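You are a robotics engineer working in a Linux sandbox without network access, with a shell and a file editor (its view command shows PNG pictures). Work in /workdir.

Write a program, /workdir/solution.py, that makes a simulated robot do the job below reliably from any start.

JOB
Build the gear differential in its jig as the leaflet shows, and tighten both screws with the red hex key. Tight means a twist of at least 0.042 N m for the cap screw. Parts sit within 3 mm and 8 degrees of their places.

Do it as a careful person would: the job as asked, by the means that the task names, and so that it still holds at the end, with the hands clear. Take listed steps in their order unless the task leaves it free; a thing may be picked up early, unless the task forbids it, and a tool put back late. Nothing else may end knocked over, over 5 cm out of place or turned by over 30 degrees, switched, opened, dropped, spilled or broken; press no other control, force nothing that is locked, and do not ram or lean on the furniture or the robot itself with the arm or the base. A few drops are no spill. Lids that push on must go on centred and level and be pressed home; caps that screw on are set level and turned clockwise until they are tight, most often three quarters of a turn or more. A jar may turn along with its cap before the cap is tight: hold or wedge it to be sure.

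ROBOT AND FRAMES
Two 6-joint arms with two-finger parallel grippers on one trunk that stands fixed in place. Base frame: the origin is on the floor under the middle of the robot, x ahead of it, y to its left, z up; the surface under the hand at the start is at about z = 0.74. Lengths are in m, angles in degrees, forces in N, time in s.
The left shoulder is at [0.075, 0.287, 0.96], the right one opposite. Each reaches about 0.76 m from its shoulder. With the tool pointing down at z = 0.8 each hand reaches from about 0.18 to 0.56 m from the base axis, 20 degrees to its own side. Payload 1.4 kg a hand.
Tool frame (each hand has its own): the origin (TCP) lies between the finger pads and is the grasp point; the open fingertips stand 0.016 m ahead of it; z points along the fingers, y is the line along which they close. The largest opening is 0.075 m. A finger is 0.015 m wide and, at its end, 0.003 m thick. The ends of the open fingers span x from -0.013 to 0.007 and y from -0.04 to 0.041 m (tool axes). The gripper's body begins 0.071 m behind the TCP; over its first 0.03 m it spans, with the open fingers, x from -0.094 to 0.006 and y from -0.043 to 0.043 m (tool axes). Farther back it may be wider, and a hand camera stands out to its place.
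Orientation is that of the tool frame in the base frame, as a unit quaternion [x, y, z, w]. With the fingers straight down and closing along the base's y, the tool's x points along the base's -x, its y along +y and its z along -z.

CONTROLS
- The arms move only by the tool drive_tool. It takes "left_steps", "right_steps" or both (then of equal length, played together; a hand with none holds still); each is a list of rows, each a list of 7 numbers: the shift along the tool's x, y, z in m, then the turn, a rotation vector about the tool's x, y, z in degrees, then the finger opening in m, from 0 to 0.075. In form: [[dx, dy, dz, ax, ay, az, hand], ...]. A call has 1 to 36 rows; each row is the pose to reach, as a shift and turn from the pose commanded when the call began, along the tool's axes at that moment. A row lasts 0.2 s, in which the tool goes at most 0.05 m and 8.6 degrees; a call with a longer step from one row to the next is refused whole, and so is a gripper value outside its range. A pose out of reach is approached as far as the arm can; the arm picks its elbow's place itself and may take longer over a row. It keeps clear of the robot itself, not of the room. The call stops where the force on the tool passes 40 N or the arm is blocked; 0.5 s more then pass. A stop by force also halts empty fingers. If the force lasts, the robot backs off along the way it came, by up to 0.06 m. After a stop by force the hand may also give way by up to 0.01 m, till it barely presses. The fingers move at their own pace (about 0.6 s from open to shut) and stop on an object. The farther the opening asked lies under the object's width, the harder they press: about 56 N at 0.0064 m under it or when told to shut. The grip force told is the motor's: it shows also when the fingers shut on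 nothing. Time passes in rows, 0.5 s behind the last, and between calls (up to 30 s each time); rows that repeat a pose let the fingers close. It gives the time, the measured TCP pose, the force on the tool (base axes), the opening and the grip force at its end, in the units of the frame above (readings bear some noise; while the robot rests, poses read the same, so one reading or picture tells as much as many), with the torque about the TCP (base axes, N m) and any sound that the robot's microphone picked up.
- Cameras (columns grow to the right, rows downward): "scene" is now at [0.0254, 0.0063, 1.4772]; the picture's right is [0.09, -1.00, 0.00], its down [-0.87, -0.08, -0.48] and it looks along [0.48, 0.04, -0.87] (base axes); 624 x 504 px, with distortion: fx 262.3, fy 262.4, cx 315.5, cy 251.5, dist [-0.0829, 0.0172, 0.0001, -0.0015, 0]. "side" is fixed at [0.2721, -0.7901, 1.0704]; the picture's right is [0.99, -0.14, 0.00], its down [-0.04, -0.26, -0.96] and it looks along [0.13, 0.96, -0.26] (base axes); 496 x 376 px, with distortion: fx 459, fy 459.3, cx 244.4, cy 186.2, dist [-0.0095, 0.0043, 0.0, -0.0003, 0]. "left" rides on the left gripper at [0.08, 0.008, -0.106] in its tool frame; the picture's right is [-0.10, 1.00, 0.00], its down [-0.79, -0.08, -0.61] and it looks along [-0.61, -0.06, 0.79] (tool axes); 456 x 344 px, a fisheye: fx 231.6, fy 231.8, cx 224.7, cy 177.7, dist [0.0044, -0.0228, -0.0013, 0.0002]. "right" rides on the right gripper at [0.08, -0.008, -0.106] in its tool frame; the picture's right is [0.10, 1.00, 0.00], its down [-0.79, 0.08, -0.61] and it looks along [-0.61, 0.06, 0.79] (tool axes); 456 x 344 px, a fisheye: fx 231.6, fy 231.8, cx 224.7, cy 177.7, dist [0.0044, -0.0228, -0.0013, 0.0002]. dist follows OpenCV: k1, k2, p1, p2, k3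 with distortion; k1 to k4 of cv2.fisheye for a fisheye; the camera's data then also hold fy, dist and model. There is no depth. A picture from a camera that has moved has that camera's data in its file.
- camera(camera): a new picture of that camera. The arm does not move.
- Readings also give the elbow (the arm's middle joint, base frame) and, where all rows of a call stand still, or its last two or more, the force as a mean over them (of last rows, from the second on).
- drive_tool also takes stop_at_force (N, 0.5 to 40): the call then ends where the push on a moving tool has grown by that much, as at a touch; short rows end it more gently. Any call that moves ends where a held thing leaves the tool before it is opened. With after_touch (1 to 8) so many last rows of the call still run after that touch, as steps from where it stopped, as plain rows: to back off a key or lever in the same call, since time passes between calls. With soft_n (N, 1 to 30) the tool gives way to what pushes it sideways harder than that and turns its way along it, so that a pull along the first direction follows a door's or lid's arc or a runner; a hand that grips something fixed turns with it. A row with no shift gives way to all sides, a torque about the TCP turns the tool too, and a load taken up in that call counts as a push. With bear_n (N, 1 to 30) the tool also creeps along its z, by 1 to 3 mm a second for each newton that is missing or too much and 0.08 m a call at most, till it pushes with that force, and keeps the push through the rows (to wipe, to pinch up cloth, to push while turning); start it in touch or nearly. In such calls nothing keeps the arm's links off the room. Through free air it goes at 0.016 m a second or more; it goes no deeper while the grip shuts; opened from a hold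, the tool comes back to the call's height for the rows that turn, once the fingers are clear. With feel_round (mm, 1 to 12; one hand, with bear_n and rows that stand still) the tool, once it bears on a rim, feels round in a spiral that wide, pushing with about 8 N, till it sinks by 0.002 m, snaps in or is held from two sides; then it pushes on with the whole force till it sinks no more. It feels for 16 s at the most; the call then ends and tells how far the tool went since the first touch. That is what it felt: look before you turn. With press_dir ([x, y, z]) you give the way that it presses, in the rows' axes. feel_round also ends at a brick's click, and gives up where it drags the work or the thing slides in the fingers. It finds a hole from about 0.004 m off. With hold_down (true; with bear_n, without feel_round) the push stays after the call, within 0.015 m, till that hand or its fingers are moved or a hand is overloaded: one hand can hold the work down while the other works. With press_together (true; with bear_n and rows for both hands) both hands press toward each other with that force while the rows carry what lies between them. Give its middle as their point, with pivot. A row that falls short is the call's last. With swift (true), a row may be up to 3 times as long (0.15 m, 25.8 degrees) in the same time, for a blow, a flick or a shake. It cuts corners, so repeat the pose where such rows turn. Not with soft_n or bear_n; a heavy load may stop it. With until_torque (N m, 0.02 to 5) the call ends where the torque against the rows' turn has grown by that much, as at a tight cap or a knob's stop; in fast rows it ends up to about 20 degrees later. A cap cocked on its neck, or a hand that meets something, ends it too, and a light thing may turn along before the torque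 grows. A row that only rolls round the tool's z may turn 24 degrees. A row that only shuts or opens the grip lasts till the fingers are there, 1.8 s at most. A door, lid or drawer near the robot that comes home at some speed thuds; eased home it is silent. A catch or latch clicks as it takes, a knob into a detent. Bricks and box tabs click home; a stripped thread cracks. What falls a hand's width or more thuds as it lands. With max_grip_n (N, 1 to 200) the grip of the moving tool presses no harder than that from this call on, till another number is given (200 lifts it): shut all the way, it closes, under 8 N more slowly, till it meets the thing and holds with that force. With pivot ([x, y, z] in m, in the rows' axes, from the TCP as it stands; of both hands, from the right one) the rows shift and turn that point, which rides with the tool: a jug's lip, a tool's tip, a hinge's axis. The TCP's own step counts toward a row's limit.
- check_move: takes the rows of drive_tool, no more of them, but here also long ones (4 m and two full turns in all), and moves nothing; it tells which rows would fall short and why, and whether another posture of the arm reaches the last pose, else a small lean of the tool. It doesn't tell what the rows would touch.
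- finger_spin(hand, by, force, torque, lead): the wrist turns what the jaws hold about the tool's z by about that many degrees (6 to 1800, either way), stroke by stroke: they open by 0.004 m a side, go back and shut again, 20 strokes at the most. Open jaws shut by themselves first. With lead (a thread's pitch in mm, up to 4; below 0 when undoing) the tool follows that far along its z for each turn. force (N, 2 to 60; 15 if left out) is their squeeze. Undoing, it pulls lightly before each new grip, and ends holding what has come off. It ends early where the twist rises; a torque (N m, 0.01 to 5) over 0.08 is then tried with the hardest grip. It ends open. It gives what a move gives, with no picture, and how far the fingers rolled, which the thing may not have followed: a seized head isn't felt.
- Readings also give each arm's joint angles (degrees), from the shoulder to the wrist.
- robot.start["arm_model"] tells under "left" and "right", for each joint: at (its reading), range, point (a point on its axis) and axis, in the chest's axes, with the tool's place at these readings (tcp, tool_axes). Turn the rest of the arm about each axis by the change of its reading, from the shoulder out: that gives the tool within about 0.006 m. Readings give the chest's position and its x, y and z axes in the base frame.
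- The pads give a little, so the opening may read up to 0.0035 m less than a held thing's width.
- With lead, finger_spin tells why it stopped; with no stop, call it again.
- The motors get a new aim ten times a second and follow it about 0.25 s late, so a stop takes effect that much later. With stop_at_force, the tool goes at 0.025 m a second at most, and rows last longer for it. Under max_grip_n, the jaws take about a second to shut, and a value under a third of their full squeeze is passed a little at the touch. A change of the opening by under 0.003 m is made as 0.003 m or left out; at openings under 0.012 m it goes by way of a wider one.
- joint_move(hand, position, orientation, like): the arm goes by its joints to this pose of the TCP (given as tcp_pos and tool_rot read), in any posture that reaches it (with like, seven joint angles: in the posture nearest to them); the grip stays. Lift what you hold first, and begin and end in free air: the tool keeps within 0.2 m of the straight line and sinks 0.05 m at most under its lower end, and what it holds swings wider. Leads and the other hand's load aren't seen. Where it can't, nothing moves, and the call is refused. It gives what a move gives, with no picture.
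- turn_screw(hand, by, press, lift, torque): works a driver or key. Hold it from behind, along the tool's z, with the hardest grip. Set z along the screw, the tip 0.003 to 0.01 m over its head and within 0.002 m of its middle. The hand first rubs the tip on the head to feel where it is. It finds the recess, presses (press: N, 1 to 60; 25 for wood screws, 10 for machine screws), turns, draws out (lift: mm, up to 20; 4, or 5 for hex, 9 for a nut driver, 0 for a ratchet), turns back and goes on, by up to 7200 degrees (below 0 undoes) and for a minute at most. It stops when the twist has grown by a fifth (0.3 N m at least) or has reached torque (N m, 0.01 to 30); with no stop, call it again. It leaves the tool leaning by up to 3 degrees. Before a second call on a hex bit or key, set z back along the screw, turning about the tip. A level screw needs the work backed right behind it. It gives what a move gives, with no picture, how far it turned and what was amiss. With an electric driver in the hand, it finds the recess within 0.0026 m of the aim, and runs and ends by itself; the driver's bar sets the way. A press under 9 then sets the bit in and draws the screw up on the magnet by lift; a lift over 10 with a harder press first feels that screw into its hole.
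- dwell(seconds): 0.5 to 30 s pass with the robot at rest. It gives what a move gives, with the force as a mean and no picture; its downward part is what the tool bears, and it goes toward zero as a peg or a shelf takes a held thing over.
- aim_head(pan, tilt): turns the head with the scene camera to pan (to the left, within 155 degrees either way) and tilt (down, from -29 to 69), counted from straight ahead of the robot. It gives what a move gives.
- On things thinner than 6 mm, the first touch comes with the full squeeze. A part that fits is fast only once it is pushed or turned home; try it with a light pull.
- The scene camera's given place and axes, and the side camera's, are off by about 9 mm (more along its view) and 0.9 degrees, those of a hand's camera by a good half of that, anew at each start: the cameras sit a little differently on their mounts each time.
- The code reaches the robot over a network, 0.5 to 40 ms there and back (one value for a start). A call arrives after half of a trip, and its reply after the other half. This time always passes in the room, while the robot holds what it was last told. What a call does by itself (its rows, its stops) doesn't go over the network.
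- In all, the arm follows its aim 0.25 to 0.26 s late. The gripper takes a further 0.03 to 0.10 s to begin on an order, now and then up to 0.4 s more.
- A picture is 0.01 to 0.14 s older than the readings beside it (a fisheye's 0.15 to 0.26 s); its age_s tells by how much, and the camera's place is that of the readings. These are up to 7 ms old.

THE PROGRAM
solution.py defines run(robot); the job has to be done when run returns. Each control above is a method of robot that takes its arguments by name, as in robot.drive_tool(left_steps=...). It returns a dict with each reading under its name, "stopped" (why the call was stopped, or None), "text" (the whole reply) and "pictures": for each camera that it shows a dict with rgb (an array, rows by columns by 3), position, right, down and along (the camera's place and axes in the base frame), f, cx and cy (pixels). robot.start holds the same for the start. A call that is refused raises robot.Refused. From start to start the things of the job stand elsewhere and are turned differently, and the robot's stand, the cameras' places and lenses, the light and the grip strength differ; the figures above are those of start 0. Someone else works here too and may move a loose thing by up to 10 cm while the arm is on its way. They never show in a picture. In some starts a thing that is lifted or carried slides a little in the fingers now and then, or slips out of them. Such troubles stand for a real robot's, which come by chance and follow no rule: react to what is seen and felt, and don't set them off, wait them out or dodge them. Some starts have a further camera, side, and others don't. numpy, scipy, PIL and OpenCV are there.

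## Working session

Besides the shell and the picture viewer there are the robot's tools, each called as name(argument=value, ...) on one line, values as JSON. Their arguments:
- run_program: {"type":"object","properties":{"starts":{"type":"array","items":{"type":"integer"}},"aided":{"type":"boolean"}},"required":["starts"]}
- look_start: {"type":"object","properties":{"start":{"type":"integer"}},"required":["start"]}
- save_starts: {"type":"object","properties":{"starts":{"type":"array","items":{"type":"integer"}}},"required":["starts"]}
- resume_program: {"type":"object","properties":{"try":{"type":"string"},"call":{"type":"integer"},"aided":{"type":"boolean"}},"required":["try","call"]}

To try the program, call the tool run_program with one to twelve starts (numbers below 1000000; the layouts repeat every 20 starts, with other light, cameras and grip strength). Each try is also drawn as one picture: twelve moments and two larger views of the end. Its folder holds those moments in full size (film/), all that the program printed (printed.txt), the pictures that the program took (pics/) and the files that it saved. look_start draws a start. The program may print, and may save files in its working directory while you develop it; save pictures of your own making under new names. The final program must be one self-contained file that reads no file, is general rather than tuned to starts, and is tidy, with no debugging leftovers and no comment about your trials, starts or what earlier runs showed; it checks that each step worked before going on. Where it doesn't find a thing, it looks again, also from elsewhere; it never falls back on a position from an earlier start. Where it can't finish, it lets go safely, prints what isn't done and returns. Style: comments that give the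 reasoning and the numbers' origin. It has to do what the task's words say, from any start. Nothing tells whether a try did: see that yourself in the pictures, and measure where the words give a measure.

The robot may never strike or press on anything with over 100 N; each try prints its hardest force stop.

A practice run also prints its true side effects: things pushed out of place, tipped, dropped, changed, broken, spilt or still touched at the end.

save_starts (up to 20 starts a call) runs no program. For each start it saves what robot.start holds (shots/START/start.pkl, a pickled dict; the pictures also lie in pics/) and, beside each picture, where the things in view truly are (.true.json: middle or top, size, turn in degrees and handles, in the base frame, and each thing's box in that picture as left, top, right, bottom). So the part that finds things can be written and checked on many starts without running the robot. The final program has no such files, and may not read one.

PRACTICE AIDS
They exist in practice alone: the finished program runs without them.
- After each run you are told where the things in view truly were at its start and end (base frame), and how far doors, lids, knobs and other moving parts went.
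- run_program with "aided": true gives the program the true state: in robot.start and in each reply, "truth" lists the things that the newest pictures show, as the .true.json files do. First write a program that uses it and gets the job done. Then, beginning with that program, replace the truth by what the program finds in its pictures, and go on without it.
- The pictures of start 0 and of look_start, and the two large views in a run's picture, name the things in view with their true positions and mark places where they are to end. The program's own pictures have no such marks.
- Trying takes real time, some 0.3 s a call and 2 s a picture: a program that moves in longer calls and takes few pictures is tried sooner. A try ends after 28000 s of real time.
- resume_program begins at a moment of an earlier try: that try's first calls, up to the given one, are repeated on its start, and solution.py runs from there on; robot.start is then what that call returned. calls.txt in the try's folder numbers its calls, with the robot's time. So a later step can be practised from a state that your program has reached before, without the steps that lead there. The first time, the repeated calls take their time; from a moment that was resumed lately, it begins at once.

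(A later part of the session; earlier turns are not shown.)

```bash
cd /workdir; cat src/f_motion.py src/g_cell.py
```

```text
# ---------------------------------------------------------------------------- moving

class Trouble(Exception):
    """A step did not work out."""


class TooNear(Trouble):
    """The robot would not go that near its own body."""


class Spoilt(Trouble):
    """What was built has come apart, so trying the step again is of no use."""


def between(A, B, f):
    return nudge(A, gap(B, A) * f)


def lifted(T, by):
    """T moved by a vector, or straight up by a number."""
    return frame(T[:3, 3] + (by * Z if np.isscalar(by) else by), T[:3, :3])


def turned(T, point, angle):
    """T turned about the vertical through a point."""
    return frame(point, rz(angle)) @ frame(-point) @ T


def heading(T):
    return math.atan2(T[1, 0], T[0, 0])


class Hand(Arm):
    """Drives one arm against its friction.

    A joint stays put until its command is about BAND ahead, then follows that far behind. So the command leads
    each joint by its band while it is to move, and returns to the joint afterwards.
    """

    BAND = np.array([0.3, 1.9, 0.85, 1.1, 0.9, 0.7]) * RAD
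    STIFFNESS = np.array([80, 80, 80, 10, 10, 10])  # N m per radian, from pressing on the table
    SCATTER = np.array([0.06, 0.25, 0.4, 0.15, 0.1, 0.1]) * RAD  # of a small step, as the joint breaks free

    def __init__(self, robot, name):
        super().__init__(robot.start, name)
        self.robot, self.world = robot, None
        self.hold, self.unsure = None, False  # how it holds a part, and whether that needs a second look
        self.aim, self.exact, self.jaws = self.chain.fk(self.q), False, min(self.opening, 0.075)
        # Friction differs from arm to arm, so these are learnt as it moves, for either way round: the lead
        # while gliding, and the lead that breaks a joint free in a short or a long kick.
        self.band = np.array([self.BAND * 0.85] * 2)
        self.stiction = np.array([[self.BAND * 1.35] * 2, [self.BAND * [1.5, 0.9, 1, 1, 1, 1]] * 2])

    def call(self, control, **arguments):
        try:
            reply = getattr(self.robot, control)(**arguments)
        except self.robot.Refused as refusal:
            raise Trouble(str(refusal))
        self.world.read(reply)
        return reply

    def resync(self):
        """Makes the commanded pose known again, after a stop or a control that chose its own way. Free air only."""
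        for rise in (0, 0.004, 0.01):
            T = lifted(self.chain.fk(self.q), rise)
            try:
                self.call("joint_move", hand=self.name, position=T[:3, 3].tolist(), like=self.chain.reading(self.q),
                          orientation=Rotation.from_matrix(T[:3, :3]).as_quat().tolist())
                self.aim, self.exact = T, True
                return
            except Trouble:
                continue

    def play(self, commands):
        """Runs rows through these commanded joints. Returns the last reply."""
        poses = [self.aim]
        for q in commands:
            T, last = self.chain.fk(np.clip(q, self.chain.lo + 0.003, self.chain.hi - 0.003)), poses[-1]
            step = gap(T, last)
            n = math.ceil(max(norm(step[:3]) / 0.048, norm(step[3:]) / (8.3 * RAD), 1e-9))
            poses += [between(last, T, (i + 1) / n) for i in range(n)]
        for first in range(0, len(poses) - 1, 36):
            part = [inv(poses[first]) @ T for T in poses[first + 1:first + 37]]
            rows = [[*D[:3, 3], *(rotvec(D) / RAD), self.jaws] for D in part]
            reply = self.call("drive_tool", **{self.name + "_steps": np.array(rows).tolist()})
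            if reply["stopped"] or "out of reach" in reply["text"]:
                self.aim, self.exact = self.chain.fk(self.q), False
                kind = TooNear if "robot's body" in reply["text"] else Trouble
                raise kind(reply["stopped"] or f"the {self.name} arm fell short")
        self.aim = poses[-1]
        return reply

    def lead(self, q, force, tip):
        """How far the command must lie beyond the joints q to exert `force` at the point `tip` of the tool."""
        T, pts, axes = self.chain.links(q)
        return np.cross(axes, apply(T, tip) - pts) @ force / self.STIFFNESS

    def follow(self, poses):
        """The joints for a row of true poses."""
        path = [self.joints_for(T, 1.5 * RAD) for T in poses]
        if any(q is None for q in path):
            raise Trouble(f"the {self.name} arm can't reach there")

    def line(self, goal):
        """True poses along the straight line from here to `goal`."""
        start = self.tool()
        step = gap(goal, start)
        n = math.ceil(max(norm(step[:3]) / 0.008, norm(step[3:]) / (4 * RAD), 1e-9))
        return [between(start, goal, (i + 1) / n) for i in range(n)]

    def paced(self, path, pace):
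        """The joint path from the present pose, cut into rows of `pace` metres that start and end gently."""
        path = np.array([self.q] + list(path))
        poses = [self.chain.fk(q) for q in path]
        steps = np.array([gap(b, a) for a, b in zip(poses, poses[1:])])
        # A nearly stretched arm begins to swing if its elbow is hurried, so the elbow's way counts for more there.
        elbow = 0.2 * np.abs(np.diff(path[:, 2])) / np.sin((path[1:, 2] - self.chain.crank).clip(0.1, math.pi / 2))
        length = np.max([norm(steps[:, :3], axis=1), 0.3 * norm(steps[:, 3:], axis=1), elbow], 0)
        length = np.r_[0, np.cumsum(length + 1e-9)]
        n = math.ceil(length[-1] / pace)
        speed = np.minimum(1, np.minimum(np.arange(1, n + 3), np.arange(n + 2, 0, -1)) / 2.5) if n > 1 else np.ones(1)
        marks = np.r_[0, np.cumsum(speed)] / speed.sum() * length[-1]
        return np.array([np.interp(marks, length, column) for column in path.T]).T

    def led(self, path):
        """The commands that take the joints along a path (after its first point) in spite of their friction."""
        way = np.clip(np.diff(path, axis=0) / (0.04 * RAD), -1, 1)
        return path[1:] + way * np.where(way > 0, self.band[1], self.band[0])

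    def glide(self, path, pace=0.03, free=True):
        """Follows a joint path and comes to rest, so that a picture taken next is a still one."""
        path = self.paced(path, pace)
        commands = list(self.led(path))
        reply = self.play(commands + commands[-1:] * 2 + [path[-1]])
        if self.exact and free:
            last = path[-1] - path[max(0, len(path) - 5)]
            which = (last > 0).astype(int), range(6)
            clear = (np.abs(last) > 0.5 * RAD) & (last * (path[-1] - path[-2]) > 0.03 * RAD * np.abs(last))
            self.band[which] += 0.5 * np.clip((path[-1] - self.q) * np.sign(last), -0.8 * RAD, 0.8 * RAD) * clear
            self.band = np.clip(self.band, 0.3 * self.BAND, 1.8 * self.BAND)
        if (np.abs(self.q - path[-1]) > self.BAND + 1.2 * RAD).any():
            print("glide off", self.name, (self.q - path[-1]) / RAD, reply["stopped"], reply["text"][:200].split("left_tcp")[0])  #dev
        return reply

    def slide(self, goal, pace=0.02, free=True):
        return self.glide(self.follow(self.line(goal)), pace, free)

    def withdraw(self, goal):
        """Slides toward `goal` as far as the arm can."""
        poses = list(itertools.takewhile(lambda T: self.joints_for(T, 1.5 * RAD) is not None, self.line(goal)))
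        if poses:
            self.glide(self.follow(poses), 0.01, False)

    def inch(self, step):
        """Turns joints by small amounts, each with a short kick that barely breaks it free."""
        before, long = self.q, (np.abs(step) > 0.7 * RAD) | (np.arange(6) == 0)
        which, gain = (long.astype(int), (step > 0).astype(int), range(6)), np.where(long, 1.0, 0.5)
        kick, rows = np.sign(step) * self.stiction[which] + step / gain, np.where(long, 3, 1)
        self.play([before + np.where(rows > i, kick, step) for i in range(rows[step != 0].max() + 2)])
        short = np.abs(step) - np.sign(step) * (self.q - before)
        self.stiction[which] += 0.5 * np.clip(short / gain, -0.4 * RAD, 0.4 * RAD)
        self.stiction = np.clip(self.stiction, 0.5 * self.BAND, 2.4 * self.BAND)

    def settle(self, goal, point, allow, tries=8):
        """Brings the tool to the true pose `goal` within `allow` (shift at `point`, turn; base axes).

        Each round uses only the joints whose gain outweighs their scatter. Returns whether it got there.
        """
        for _ in range(tries):
            T = self.tool()
            tip = apply(inv(goal), point)
            error = np.r_[point - apply(T, tip), gap(goal, T)[3:]] / allow
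            if np.abs(error).max() < 1 or _ == tries - 1: print("  settle", _, (error * allow * SC).round(2))  #dev
            if np.abs(error).max() < 1:
                return True
            J = self.chain.jacobian(self.q)
            J[:3] += np.cross(J[3:].T, apply(T, tip) - T[:3, 3]).T
            J, best = J / allow[:, None], (3 * norm(error) ** 2, None)
            for choice in range(1, 64):
                used = np.array([choice >> j & 1 for j in range(6)], bool)
                step = np.zeros(6)
                step[used] = np.linalg.solve(J[:, used].T @ J[:, used] + np.eye(used.sum()) * (0.2 / RAD) ** 2, J[:, used].T @ error)
                cost = 3 * norm(error - J @ step) ** 2 + ((J * self.SCATTER)[:, used] ** 2).sum()
                if cost < best[0]:
                    best = cost, step
            if best[0] > 2.7 * norm(error) ** 2:
                print("  settle gives up", _, (error * allow * SC).round(2))  #dev
                break
            self.inch(best[1])
        return False

    def downward(self, point):
        """How a point that rides on the tool moves as the shoulder joint alone turns by a radian."""
        _, pts, axes = self.chain.links(self.q)
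        return np.cross(axes[1], point - pts[1])

    def touch_down(self, point, depth, force):
        """Lowers a point on the tool by `depth` and bears on with `force`.

        Joints that start together break free at different moments, which sends the tool a millimetre astray.
        The shoulder alone keeps to its arc.
        """
        q, tip = self.q, apply(inv(self.tool()), point)
        step = np.eye(6)[1] * (self.band[1, 1] - depth / self.downward(point)[2])
        self.play([q + step + self.lead(q, -push * Z, tip) for push in (force / 3, force)])

    def stir(self, point, push, force):
        """Bears down on a point of the tool with `force`, while a sideways `push` goes round and round it."""
        q, tip = self.q, apply(inv(self.tool()), point)
        pushes = [push * rz(a * RAD) @ X for a in range(0, 541, 45)] + [0, 0]
        self.play([q + self.lead(q, side - force * Z, tip) for side in pushes])

    def press_round(self, T, point, start, end, force):
        """Turns the tool round the vertical through a point on it, bearing down there.

        The angles count from the pose T. Whatever the tool is now off that way is made up for as it goes.
        """
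        share = np.linspace(0, 1, 2 + int(abs(end - start) / (6.7 * RAD)))
        path, tip = self.follow(turned(T, point, start + (end - start) * f) for f in share), apply(inv(T), point)
        path += np.outer(1 - share, self.q - path[0])
        commands = [command + self.lead(q, -force * Z, tip) for q, command in zip(path[1:], self.led(path))]
        self.play(commands + commands[-1:])

    def grip(self, opening, force=200, wait=5):
        self.jaws = opening
        return self.call("drive_tool", **{self.name + "_steps": [[0, 0, 0, 0, 0, 0, opening]] * wait}, max_grip_n=force)


# ---------------------------------------------------------------------------- the work place

KIND = {"jig": "jig", "gear board": "gear board", "flange board": "flange board", "case": "case", "lower sun": "sun",
        "cross": "cross", "upper sun": "sun", "gasket": "gasket", "ring": "ring", "first screw": "screw",
        "second screw": "screw", "key": "key", "bearing": "bearing", "cup": "cup"}
MARKS = ("jig", "gear board", "flange board")
SCREWS = ("first screw", "second screw")
FIRM = 0.42  # share of its edges that a thing must show for a picture to be steadied by it
LIMB = 0.045  # half the thickness of an arm's links
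# The robot won't be sent within x = 0.167, z = 0.86 of its own stand; commands lead the tool by another 12 mm.
STAND = np.array([0.178, 0.875])


def pointing(p, roll=0.0, pitch=0.0, side=0.0):
    """A tool frame at p with the fingers down, rolled about the vertical, then leaned (degrees)."""
    return frame(p, rz(roll * RAD) @ rx(side * RAD) @ ry((180 - pitch) * RAD))


def bearing(origin, point):
    """The direction of one point from another, in degrees."""
    return math.atan2(*(point - origin)[1::-1]) / RAD


def apart(a, b, far=0.04):
    """The gap between two things; gaps over `far` are given as `far`."""
    if norm(a.centre() - b.centre()) > a.shape.radius + b.shape.radius + far:
        return far
    for one, other in ((a, b), (b, a)):
        pts = apply(inv(other.T) @ one.T, one.shape.skin)
        pts = pts[((pts > other.shape.lo - far) & (pts < other.shape.hi + far)).all(1)]
        if len(pts):
            far = min(far, other.shape.distance(pts).min())
    return far


def mean(scores):
    return sum(scores.values()) / max(1, len(scores))


def lowest(thing):
    return (thing.shape.skin @ thing.T[2, :3]).min() + thing.T[2, 3]


class Cell:
    """Both hands in their surroundings: looking, and getting about without touching anything."""

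    def __init__(self, robot):
        self.robot, self.rng, self.walls = robot, np.random.default_rng(0), []
        self.left, self.right = self.hands = Hand(robot, "left"), Hand(robot, "right")
        self.world = self.left.world = self.right.world = World(self.hands, KIND)
        self.things = self.world.things
        self.stand = STAND.copy()
        self.firm = list(MARKS)  # things whose places can be trusted to steady a picture

    def other(self, hand):
        return self.left if hand is self.right else self.right

    def picture(self, hand):
        view = View(self.robot.camera(camera=hand.name)["pictures"][hand.name])
        view.T = hand.tool() @ hand.eye()
        # The gripper's rails hide all below a third of a focal length; the lens's circle ends at 0.98.
        y, x = np.indices(view.free.shape)
        view.free[(y > view.c[1] + 0.3 * view.f[1]) | (np.hypot(x - view.c[0], y - view.c[1]) > 0.96 * view.f[0])] = 0
        view.balance()
        return view

    def steady(self, hand, view, firm):
        """Finds a picture's camera by firm things. Returns the share of its edges that each visible one shows."""
        view.T, scores = hand.tool() @ hand.eye(), {}
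        if self.world.orient(hand, view, firm):
            for thing in firm:
                self.world.last = None  #dev
                scores[thing.name] = self.world.measure(hand, view, thing, FIRM)
                view.last[thing.name] = self.world.last  #dev
        return {name: score for name, score in scores.items() if score is not None}

    def look(self, hand, *wanted):
        """Takes a picture, finds its camera by the firm things, then measures the wanted ones. Returns the view."""
        view, world = self.picture(hand), self.world
        eye = world.slot[hand.name].start + 12
        if world.P.diagonal()[eye:eye + 3].max() > (0.6 * MM) ** 2 and not world.held(hand):
            world.measure(hand, view, hand.body()[0], 0.4)
        away = {self.things[name]: norm(self.things[name].centre() - view.T[:3, 3]) for name in self.firm}
        firm = [t for t in away if t not in wanted and (t.name in MARKS or away[t] < 0.26)]
        firm.sort(key=lambda t: away[t] / math.sqrt(t.shape.radius))
        view.last = {}  #dev
        before, scores = world.state(), self.steady(hand, view, firm)
        # A poor match may mean that the arm is farther off than was thought, so it gets a wider search.
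        if mean(scores) < 0.55:
            first = world.state()
            world.restore(before)
            world.shake(hand)
            wider = self.steady(hand, view, firm)
            print("   relocate", scores and round(mean(scores), 2), round(mean(wider), 2))  #dev
            if mean(wider) > max(FIRM, mean(scores) + 0.1):
                scores = wider
            else:
                world.restore(first)
        view.scores, view.steady = scores, max(scores.values(), default=0) >= FIRM
        # The boards lie loose, so one that fails to match where the jig does may have been pushed.
        for board in (t for t in firm if scores.get(t.name, 1) < 0.25 and t.name in MARKS and scores.get("jig", 0) > 0.55):
            before = world.state()
            world.loosen(board, spread([10, 10, 0], [0, 0, 5]))
            if (world.measure(hand, view, board, 0.6) or 0) < 0.6:
                world.restore(before)
            else: print("   BOARD MOVED", board.name, world.last[0] * SC)  #dev
        for thing in wanted:
            world.last = None  #dev
            scores[thing.name] = world.measure(hand, view, thing, 0.28 if view.steady else 0.5)
            view.last[thing.name] = world.last  #dev
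        view.T, view.own, view.cache = hand.tool() @ hand.eye(), world.scene(hand)[len(self.things):], {}
        dev_look(self, hand, view, wanted)  #dev
        return view

    def limbs(self, hand, q):
        pts = hand.chain.links(q + hand.bend(q, hand.fix))[1]
        pts[0] = pts[0] - 0.16 * Z  # the shoulder stands on a post
        return np.concatenate([np.linspace(pts[i], pts[i + 1], n) for i, n in ((0, 4), (1, 6), (2, 6), (3, 2))])

    def room(self, hand, q, fingers=None, load=None, skip=(), far=0.04):
        """The least gap between the arm at the joints q, with `load` (a thing and its grip), and all else."""
        T, other = hand.tool(q), self.other(hand)
        own = hand.body(T, fingers) + ([load[0].at(T @ load[1])] if load else [])
        rest = [t for t in self.things.values() if t.name not in skip and t.name != own[-1].name] + self.walls
        if "flange board" in self.things and "key" not in self.things:
            rest.append(Thing("key", KEY_ROOM, self.things["flange board"].T))
        limbs = self.limbs(hand, q)
        far = min([far] + [lowest(t) - TABLE for t in own] + [t.distance(limbs).min() - LIMB for t in self.walls]
                  + [(t.distance(limbs[:7]) - 0.012 * (np.arange(7) < 4)).min() - LIMB for t in own])
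        if T[0, 3] < 0.4:
            out = min((apply(t.T, t.shape.skin)[:, ::2] - self.stand).max(1).min() for t in hand.body(hand.chain.fk(q), fingers))
            far = far if out > 0 else min(far, out)
        if other.name not in skip:
            theirs, body = self.limbs(other, other.q), other.body()
            # The robot refuses to come near itself, so the arms keep a further 15 mm apart.
            far = min([far + 0.015, norm(limbs[:, None] - theirs, axis=2).min() - 2 * LIMB]
                      + [t.distance(limbs).min() - LIMB for t in body] + [t.distance(theirs).min() - LIMB for t in own]
                      + [apart(a, b, far + 0.015) for a in own for b in body]) - 0.015
        for a in own:
            for b in rest:
                far = apart(a, b, far)
        return far

    def load(self, hand):
        thing = self.world.held(hand)
        return thing and (thing, self.world.grips[thing.name][1])

    def raised(self, hand, q, height):
        """Joints for the pose at q lifted by `height`, drawn in toward the shoulder as far as the reach needs."""
        T = hand.tool(q)
        inward = unit((hand.chain.base - T[:3, 3]) * [1, 1, 0])
        tries = (hand.joints_for(lifted(T, height * (Z + k * inward)), 1.5 * RAD) for k in (0, 0.25, 0.5, 1))
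        return next((found for found in tries if found is not None), None)

    def route(self, hand, goal):
        """A joint path to the joints `goal` that keeps 25 mm from everything, or as much as its ends allow; or None.

        It also keeps 60 mm over the table, above any part that is not where it was last seen.
        """
        load = self.load(hand)
        fingers = None if load else finger_shape(max(hand.opening, hand.jaws))
        ends = [min(0.025, self.room(hand, q, fingers, load)) for q in (hand.q, goal)]
        places = [hand.tool(q)[:3, 3] for q in (hand.q, goal)]
        ceiling = TABLE + 0.06 + max(0.016, places[0][2] - lowest(load[0]) if load else 0)

        def spare(corners, least):
            worst, path = 1.0, []
            for a, b in zip(corners, corners[1:]):
                path += list(np.linspace(a, b, 2 + int(np.abs(b - a) @ [1, 1, 1, 0.6, 0.6, 0.4] / (3 * RAD)))[1:])
            for i in self.rng.permutation(len(path)):
                p = hand.tool(path[i])[:3, 3]
                need = min([0.025] + [end - 0.003 + 0.25 * norm(p - place) for end, place in zip(ends, places)])
                height = min([ceiling] + [place[2] - 0.003 + 0.5 * norm((p - place)[:2]) for place in places])
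                worst = min(worst, self.room(hand, path[i], fingers, load, far=0.026) - need, (p[2] - height) / 3)
                if worst < least:
                    break
            return worst, path

        best = -1.0, None
        heights = [(0, 0), (0.04, 0), (0, 0.04), (0.04, 0.04), (0.08, 0.04), (0.04, 0.08), (0.09, 0.09), (0.14, 0.14)]
        for i, (up, down) in enumerate(heights + list(self.rng.uniform(0, 0.14, (40, 2)))):
            corners = [hand.q, self.raised(hand, hand.q, up), self.raised(hand, goal, down), goal]
            if i >= len(heights):
                corners.insert(2, hand.joints_for(pointing(self.rng.uniform([0.2, -0.15, 0.92], [0.42, 0.15, 1.05])
                                                           + hand.chain.base[1] * Y, self.rng.uniform(-60, 60))))
            best = max(best, spare([q for q in corners if q is not None], best[0]), key=lambda found: found[0])
            if best[0] >= 0:
                break
        if best[0] < 0: print("route", hand.name, i, round(best[0] * 1e3, 1), np.round(ends, 3))  #dev
        return best[1] if best[0] > -0.012 else None

    def travel(self, hand, goal, must=True):
        """Takes the hand through free air to the true pose `goal`. Returns whether there was a way."""
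        if not hand.exact:
            hand.resync()
        path = self.route(hand, hand.follow([goal])[0])
        if path:
            hand.glide(path, 0.03 if self.world.held(hand) else 0.04)
        elif must:
            raise Trouble(f"the {hand.name} arm has no free way")
        return bool(path)

    def park(self, hand):
        place = pointing([0.25, math.copysign(0.42, hand.chain.base[1]), 0.98])
        if norm(hand.tool()[:3, 3] - place[:3, 3]) > 0.04:
            self.travel(hand, place)

    def behold(self, hand, point, course, slope, distance, *wanted, across=0.0):
        """Looks at `point` from about that distance, along a ray of about that course and slope from the vertical.

        The point comes to lie 22 degrees above the picture's middle, clear of the fingers; `across` is the tangent
        of an angle by which it, and the ray, go to the side. Returns the view in a list, which is empty if there is
        no such view or its camera's place stays unknown.
        """
        eye = hand.eye()
        ray = eye[:3, :3] @ unit([across, -0.4, 1])
        changes = itertools.product(range(-120, 121, 20), range(-30, 31, 10), (0, 0.025, 0.05, 0.09), (0, -20, 20))
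        blocks = [t for t in [*self.things.values(), *self.other(hand).body()] if t.distance(point) > 0.025]
        refusals = 0
        for turn, lean, farther, side in sorted(changes, key=lambda c: norm(np.array(c) / [40, 15, 0.03, 15])):
            T = pointing(point, course + turn, slope + lean - 15, side) @ frame(-eye[:3, 3] - ray * (distance + farther))
            q, camera = hand.joints_for(T, 6 * RAD), apply(T, eye[:3, 3])
            if (q is not None and refusals < 3 and q[3] > 0
                    and self.room(hand, q, SHAPES["open"], self.load(hand), far=0.025) >= 0.025
                    and trace(blocks, camera, unit(point - camera)[None])[0][0] > distance + farther - 0.03):
                hand.jaws = hand.jaws if self.world.held(hand) else 0.075
                self.dbg = turn, lean, farther, side, (q / RAD).round()  #dev
                if not self.travel(hand, T, False):
                    refusals += 1
                    continue
                view = self.look(hand, *wanted)
                return [view] if view.steady else []
        return []
```

```bash
cd /workdir; cat src/j_handle.py
```

```text
# ---------------------------------------------------------------------------- taking parts

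class Hold:
    """A way to hold a part: the point between the pads (mm along its axis), the width there, and how far the
    fingertips reach past that point; the squeeze, and the closing directions that work (degrees).

    Let go on the table within `sway` degrees of upright the part rights itself; it lies at a tilt of `lying`.
    """

    def __init__(self, height, width, past, sway=0, lying=90, force=200, turns=range(0, 360, 15), flip=False):
        self.point, self.width, self.past = height * MM * Z, width * MM, past * MM
        self.sway, self.lying, self.force, self.turns = sway, lying, force, turns
        self.upright = rx(math.pi) if flip else np.eye(3)
        self.eased = max(self.width + 0.006, 0.014)  # the opening that lets go; under 12 mm the jaws swing wider

    def grip(self, turn, lean, depth=1.0, side=0.0):
        """The tool in the part's frame; `depth` scales the reach past the point, `side` (mm) moves it off the middle."""
        R = self.upright @ pointing([0, 0, 0], turn, lean)[:3, :3]
        return frame(self.point, R) @ frame([side * MM, 0, depth * self.past - 0.016])

    def tilt(self, R):
        """By how many degrees a part turned by R is off upright."""
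        return math.acos(np.clip(R[2, :3] @ self.upright[:, 2], -1, 1)) / RAD

    def has(self, opening):
        """Whether the jaws' reading fits this part; the pads give by up to 2 mm."""
        return -0.003 < opening - self.width < 0.0015


HOLDS = {"case": Hold(31, 54, 8, 8), "lower sun": Hold(32, 28, 4.5, 0, 72),
         "cross": Hold(4.7, 27.8, 2.2, 25, turns=range(0, 360, 90)), "upper sun": Hold(9, 8, 8, 15, 108, flip=True),
         "gasket": Hold(0.75, 54.2, 2.5, 25, force=6), "ring": Hold(16.5, 19.4, 5, 20),
         "first screw": Hold(16, 6.6, 3, 0, 84), "second screw": Hold(16, 6.6, 3, 0, 84),
         "key": Hold(86, 13.2, 20, turns=(0, 180)), "bearing": Hold(4.5, 31.8, 3.5, 25), "cup": Hold(12, 16, 6, 15)}
FALLEN_KEY = Hold(86, 54.5, 5, turns=(90, 270))  # lying flat, only the ends of its handle are free

# Where the full hold has no room, shallower ones and ones by a fingertip's corner may do: depth, side and cost.
VARIANTS = ((1, 0, 0), (0.6, 0, 0.8), (0.6, -3, 1.1), (0.6, 3, 1.1), (0.3, 0, 1.7), (0.3, -3.5, 2), (0.3, 3.5, 2))
LEANS = [*range(-130, -50, 10), *range(-50, 51, 5), *range(60, 131, 10)]

# `grip` is the tool in the part's frame, `opening` the jaws' on the way there, `place` where the part is to go.
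Plan = collections.namedtuple("Plan", "cost hand hold grip opening place")


def backed(T, by):
    """The tool's pose T drawn back half upward and half along itself, square to the closing line."""
    way = Z - T[:3, 2]
    return lifted(T, by * unit(way - (way @ T[:3, 1]) * T[:3, 1]))


def likelier(view, old, new, scene):
    """Whether a picture's colours side with a thing's new pose wherever the old one would look different."""
    px = view.project(np.concatenate([apply(t.T, t.shape.skin) for t in (old, new)]))
    px = np.stack(np.meshgrid(*np.linspace(px.min(0), px.max(0), 70).T), -1).reshape(-1, 2)
    px, rest = px[view.usable(px)], [t for t in scene if t.name != old.name]
    a, b = (trace([t] + rest, view.T[:3, 3], view.rays(px))[1] for t in (old, new))
    differ = norm(a - b, axis=1) > 60
    if differ.sum() < 40:
        return False
    seen = view.sample(px[differ])
    likelier.last = differ.sum(), (norm(seen - b[differ], axis=1) < norm(seen - a[differ], axis=1)).mean()  #dev
    return (norm(seen - b[differ], axis=1) < norm(seen - a[differ], axis=1)).mean() > 0.55


def sliding(thing, tool, point):
    """The covariance of a thing's pose if it may have slid between the pads and turned about its `point` there."""
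    axes = np.kron(np.eye(2), tool[:3, :3])
    axes[:3, 3:] = np.cross(tool[:3, :3].T, thing.centre() - apply(thing.T, point)).T
    return axes @ spread([1.5, 0.2, 2], [0.4, 4, 0.4]) @ axes.T


def slid(view, thing, tool, scene):
    """The pose and its covariance if a picture shows that a thing has slid between the pads, else None."""
    axes, before = np.kron(np.eye(2), tool[:3, :3]), agreement([Edges(view, thing, scene)])
    for size in (1, 2.5) if before < 0.3 else (1,):
        trial = thing.at(thing.T)
        slip = axes @ spread([1.5 * size, 0.3, 2 * size], [1, 5 * size, 1]) @ axes.T + spread([0, 0, 2 * size], 0)
        after, cov = fit_thing(trial, [view], scene, slip)
        likelier.last = None  #dev
        sure = after > max(0.35, before + 0.15) and likelier(view, thing, trial, scene)
        if after > before + 0.1 or before < 0.3: print("   watch %.2f %.2f" % (before, after), (gap(trial.T, thing.T) * SC).round(1), likelier.last, "SLIP" * bool(sure))  #dev
        if sure:
            return trial.T, cov
    return None


class Handler(Stock):
    """Plans grips, picks parts up with them, and puts them down."""

    def __init__(self, robot):
        super().__init__(robot)
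        self.homes, self.tried = {}, []

    def strain(self, hand, T, *more):
        """How awkward a working pose is for the arm, from 0; infinite if it or one of `more` is out of reach."""
        q = hand.joints_for(T, 5 * RAD)
        others = [hand.joints_for(pose, 4 * RAD) for pose in more] if q is not None else [None]
        if any(other is None for other in others):
            return math.inf
        spare = np.minimum(q - hand.chain.lo, hand.chain.hi - q)
        spare[0], spare[2] = spare[0] + 10 * RAD, min(joints[2] for joints in [q] + others) - hand.chain.crank - 18 * RAD
        return np.maximum(0, 1 - spare / (25 * RAD)) ** 2 @ [1, 1, 1.3, 1, 1, 1] + 0.1 * abs(q[5]) + 0.3 * abs(q[4])

    def crowding(self, hand, T, fingers, name):
        """How close a working pose comes to other things than the named one, from 0 to 2.3; infinite if it touches."""
        q = hand.joints_for(T, 2 * RAD)
        room = -1 if q is None else self.room(hand, q, fingers, None, (name, "left", "right"), far=0.009)
        return 1.5 * (math.exp(-room / 0.0025) + math.exp(-room / 0.0007)) if room > 0.0003 else math.inf

    def plan(self, thing, uses):
        """The cheapest Plan for taking a thing, or None.

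        `uses(hand, grip)` lists what the job can do with a grip, each as its cost and the thing's pose at its place.
        Reach is quickly checked and room slowly, so room is checked in the order of the other costs.
        """
        hold = FALLEN_KEY if thing.name == "key" and thing.T[2, 2] < 0.7 else HOLDS[thing.name]
        options, best, least = [], None, 2.0
        for hand, lean, turn in itertools.product(self.hands, LEANS, hold.turns):
            grip = hold.grip(turn, lean)
            T = thing.T @ grip
            if T[2, 2] < -0.4 and abs(T[2, 1]) < 0.62:
                cost = self.strain(hand, T, backed(T, 0.05), lifted(T, 0.04)) + abs(lean) / 25 + 2 * (1 + T[2, 2])
                # A way that was tried before has failed, so one at least 25 degrees from it is preferred.
                cost += sum(1.5 for who, R in self.tried if who is hand and (R * T[:3, :3]).sum() > 2.8)
                options += [(cost + more + variant[2], hand, (turn, lean, *variant[:2]), place)
                            for more, place in (uses(hand, grip) if cost < math.inf else ()) for variant in VARIANTS]
        openings = {min(0.075, max(0.014, hold.width + gap)): cost for gap, cost in ((0.016, 0), (0.009, 0.3))}
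        swept = {opening: finger_shape(hold.width, opening) for opening in [*openings, hold.eased]}
        loose, takes, leaves = finger_shape(hold.width + 0.003), {}, {}

        def taking(hand, T):
            fingers, palm, _ = hand.body(T, loose)
            if apart(fingers, thing, 0.002) > 0.0001 and apart(palm, thing, 0.005) > 0.004:
                for opening, cost in openings.items():
                    cost += self.crowding(hand, T, swept[opening], thing.name)
                    if cost < math.inf and self.crowding(hand, backed(T, 0.016), swept[opening], thing.name) < math.inf:
                        yield cost, opening

        for cost, hand, way, place in sorted(options, key=lambda option: option[0]):
            if best and cost + 0.6 * least > best.cost:
                break
            grip = hold.grip(*way)
            if (hand, way) not in takes:
                takes[hand, way] = min(taking(hand, thing.T @ grip), default=(math.inf, None))
            tight, opening = takes[hand, way]
            if opening:
                key = hand, *(place @ grip).round(4).ravel()
                if key not in leaves:
                    leaves[key] = self.crowding(hand, place @ grip, swept[hold.eased], thing.name)
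                tight += leaves[key]
                least = min(least, tight)
                if cost + tight < (best.cost if best else math.inf):
                    best = Plan(cost + tight, hand, hold, grip, opening, place)
        return best

    def placing(self, places, rise):
        """The `uses` for `plan` when a thing is to come down from `rise` above to any of some poses."""
        rated = {}

        def uses(hand, grip):
            for place in places:
                T = place @ grip
                key = hand, *T.round(4).ravel()
                if key not in rated:
                    rated[key] = self.strain(hand, T, lifted(T, rise))
                if rated[key] < math.inf:
                    yield rated[key], place
        return uses

    def free_spots(self, name):
        """Three bare places on the table, as far from other things as may be, that both hands reach well."""
        xy = np.stack(np.meshgrid(np.arange(0.25, 0.52, 0.02), np.arange(-0.16, 0.17, 0.02)), -1).reshape(-1, 2)
        xy = xy[within(self.table, xy, 0.05)]
        pts = np.c_[xy, np.full(len(xy), TABLE + 0.005)]
        clear = np.min([norm(xy[:, None] - apply(t.T, t.shape.skin[::3])[:, :2], axis=2).min(1)
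                        for t in [*self.things.values(), *self.walls] if t.name != name], 0)
        clear[np.min([self.things[mark].distance(pts) for mark in MARKS], 0) < 0] = 0
        cost = 6 * np.exp(-clear / 0.035) + [sum(min(1.5, self.strain(
            hand, pointing(p + 0.04 * Z, bearing(hand.chain.base, p)))) for hand in self.hands) for p in pts]
        spots = []
        for _ in range(3):
            spots.append(pts[cost.argmin()])
            cost += 9 * (norm(pts - spots[-1], axis=1) < 0.09)
        return spots

    def resting(self, thing, most=4):
        """The `uses` for `plan` when a thing is to be put on a free spot: upright if that can be done, else lying."""
        hold, spots, rated = HOLDS[thing.name], self.free_spots(thing.name), {}

        def rest(spot, roll, pitch, grip):
            T = pointing(spot, roll, pitch) @ inv(grip)
            return lifted(T, np.r_[(spot - thing.at(T).centre())[:2], TABLE - lowest(thing.at(T))])

        def ways(hand, grip):
            for pitch in range(-60, 61, 5):
                tilt = hold.tilt(pointing(Z, 0, pitch) @ inv(grip))
                cost = tilt / 25 + 3 * (hold.sway == 0) if tilt < hold.sway + 2.6 else 5 if abs(tilt - hold.lying) < 8 else None
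                for i, roll in itertools.product(range(len(spots)), range(0, 360, 20)) if cost is not None else ():
                    T = rest(spots[i], roll, pitch, grip) @ grip
                    yield cost + 0.7 * i + 2 * (1 + T[2, 2]) + self.strain(hand, T, lifted(T, 0.04), backed(T, 0.04)), i, roll, pitch

        def uses(hand, grip):
            key = hand, *(grip[2, :3]).round(3)
            if key not in rated:
                # The best way of each quarter turn, as the room may rule some out.
                found = sorted(way for way in ways(hand, grip) if way[0] < math.inf)
                rated[key] = sorted({(way[1], way[2] // 40): way for way in found[::-1]}.values())[:most]
            return [(cost, rest(spots[i], roll, pitch, grip)) for cost, i, roll, pitch in rated[key]]
        return uses

    def confirm(self, hand, thing):
        score = self.look(hand, thing).scores[thing.name]
        if score is not None and score < 0.13:
            raise Trouble(f"the {thing.name} is no longer where it was")

    def take(self, thing, plan):
        """Picks a thing up and lifts it clear of whatever it stood in."""
        _, hand, hold, grip, opening, _ = plan
        dev_plan(thing, plan)  #dev
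        allow, near = np.r_[0.7 * MM, 0.7 * MM, 1.0 * MM, [1.5 * RAD] * 3], min(hold.past, 0.01) + 0.014
        self.park(self.other(hand))
        hand.jaws, hand.hold = opening, hold
        self.tried.append((hand, (thing.T @ grip)[:3, :3]))
        self.travel(hand, backed(thing.T @ grip, 0.045))
        self.confirm(hand, thing)
        hand.slide(backed(thing.T @ grip, near))
        self.confirm(hand, thing)
        hand.settle(backed(thing.T @ grip, near), thing.centre(), allow * [2, 2, 4, 1, 1, 1], 3)
        hand.slide(backed(thing.T @ grip, 0.002), 0.008)
        for _ in range(2):
            self.look(hand, thing)
            hand.settle(thing.T @ grip, apply(thing.T, hold.point), allow)
        hand.grip(0, hold.force)
        print("gripped", hand.opening, (gap(hand.tool(), thing.T @ grip) * SC).round(1))  #dev
        self.homes[thing.name], self.sightings[thing.name] = thing.T.copy(), []
        for board in MARKS[1:]:
            self.world.loosen(self.things[board], spread([0.2, 0.2, 0], [0, 0, 0.1]))
        if not hold.has(hand.opening):
            hand.grip(opening)
            self.world.loosen(thing, spread(1.5, 3))
            raise Trouble(f"the grip on the {thing.name} failed")

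        # The pads centre the part and square it; a round one keeps its turn about its own axis.
        held = inv(hand.tool()) @ thing.T
        point, axis, turn = apply(held, hold.point), held[:3, 2], np.cross(held[:3, :3] @ grip[:3, 1], Y)
        turn -= (turn @ axis) * axis * (len(hold.turns) > 4)
        thing.T = hand.tool() @ frame(point * [1, 0, 1], rot(turn)) @ frame(-point) @ held
        axes = np.kron(np.eye(2), hand.tool()[:3, :3])
        self.world.put(thing, axes @ spread([0.4, 0.5, 0.4], [1.5, 1, 1.5]) @ axes.T, hand)
        self.look(hand, *[thing] * (thing.name != "key"))
        hand.withdraw(lifted(hand.tool(), 0.048 if thing.name == "key" else 0.035))
        self.watch(hand, True)
        print("in hand", hand.opening, (gap(inv(hand.tool()) @ thing.T @ grip, np.eye(4)) * SC).round(1))  #dev

    def watch(self, hand, measure=False):
        """Looks, and checks in that picture that the held part has not slid in the fingers.

        The hand's camera always sees the part from the same side, so its errors would add up from picture to
        picture; the part is measured anew only where it has plainly moved, or if that is asked for. Of the key
        it sees only the handle, which tells too little of the tip.
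        """
        thing = self.world.held(hand)
        if not hand.hold.has(hand.opening):
            raise Trouble(f"the {thing.name} has slipped out")
        view = self.look(hand)
        if thing.name == "key":
            return
        moved = slid(view, thing, hand.tool(), self.world.scene(hand))
        if moved:
            thing.T, hand.unsure = moved[0], True
            self.world.put(thing, moved[1] + spread(0.2, 0.5), hand)
        elif measure:
            self.world.measure(hand, view, thing, PRESENT)
        view.cache = {}

    def observe(self, hand, point, doubt=1):
        """Has the other hand look at the held part near `point`; the holding hand's camera can't tell its distance."""
        thing, other = self.world.held(hand), self.other(hand)
        self.watch(hand)
        if thing.name == "key":
            cov = sliding(thing, hand.tool(), hand.hold.point)
        else:
            ray, cov = unit(thing.centre() - (hand.tool() @ hand.eye())[:3, 3]), spread(0.4, [1, 1, 0.5])
            cov[:3, :3] += np.outer(ray, ray) * (2 * MM) ** 2
        before = self.world.grips[thing.name][1]  #dev
        # Hands get closest side by side, so the part is viewed near the picture's edge.
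        for course, slope in ((0, 20), (25, 35), (-25, 35)):
            self.world.loosen(thing, cov * doubt ** 2)
            views = self.behold(other, point, course, slope, 0.26, thing, across=-math.copysign(0.9, other.chain.base[1]))
            if views and (views[0].scores[thing.name] or 0) > 0.35:
                break
        self.watch(hand, True)
        print("   observed", (gap(thing.T, hand.tool() @ before) * SC).round(1), "at point", ((apply(thing.T @ inv(hand.tool() @ before), point) - point) * 1e3).round(1))  #dev
        self.park(other)
        hand.unsure = False

    def let_go(self, hand, T, cov, rise=0.04):
        """Opens the fingers, takes the part to be at T from now on, and draws the hand up."""
        thing = self.world.held(hand)
        for _ in range(3):
            hand.grip(hand.hold.eased)
            if hand.opening > hand.hold.eased - 0.0012:
                break
            # Fingertips that can't open are inside a bore and would lift what is round them, so they rise a little first.
            print("   blocked", hand.opening)  #dev
            hand.grip(max(0, hand.hold.width - 0.004))
            hand.withdraw(lifted(hand.tool(), 0.003))
        thing.T, hand.unsure = T.copy(), False
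        self.world.put(thing, cov)
        self.last_seen[thing.name] = thing.centre()
        hand.withdraw(backed(hand.tool(), rise))

    def set_down(self, hand, T):
        """Stands the held thing down at T, on the table or a board."""
        thing = self.world.held(hand)

        def goal(up):
            return lifted(T @ inv(self.world.grips[thing.name][1]), up)

        self.travel(hand, goal(0.035))
        self.watch(hand)
        hand.slide(goal(0.005), 0.01)
        self.watch(hand)
        hand.settle(goal(0.003), T[:3, 3], np.r_[3 * MM, 3 * MM, 1.5 * MM, [1.5 * RAD] * 3], 4)
        hand.touch_down(thing.centre(), lowest(thing) - lowest(thing.at(T)) + 0.001, 1)
        print("   set down", (gap(thing.T, T) * SC).round(1))  #dev
        self.let_go(hand, thing.T, spread(2, 5))

    def put_aside(self, hand, prospect=lambda thing: 0):
        """Puts the held thing on a free spot, or failing that where it was taken from.

        `prospect` tells the cost of going on from a place where the thing would be lying.
        """
        thing, grip = self.world.held(hand), inv(self.load(hand)[1])
        fingers, best = finger_shape(hand.hold.width, hand.hold.eased), (40, self.homes[thing.name])
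        for cost, T in self.resting(thing, 27)(hand, grip):
            cost += self.crowding(hand, T @ grip, fingers, thing.name)
            if cost + 3 < best[0] and HOLDS[thing.name].tilt(T) > 45:
                cost += max(3, prospect(thing.at(T)))
            elif HOLDS[thing.name].tilt(T) > 45:
                continue
            print("   rest", round(cost, 1), (T[:3, 3] * 1e3).round(), T[:3, 2].round(1))  #dev
            best = min(best, (cost, T), key=lambda rest: rest[0])
        self.set_down(hand, best[1])
```

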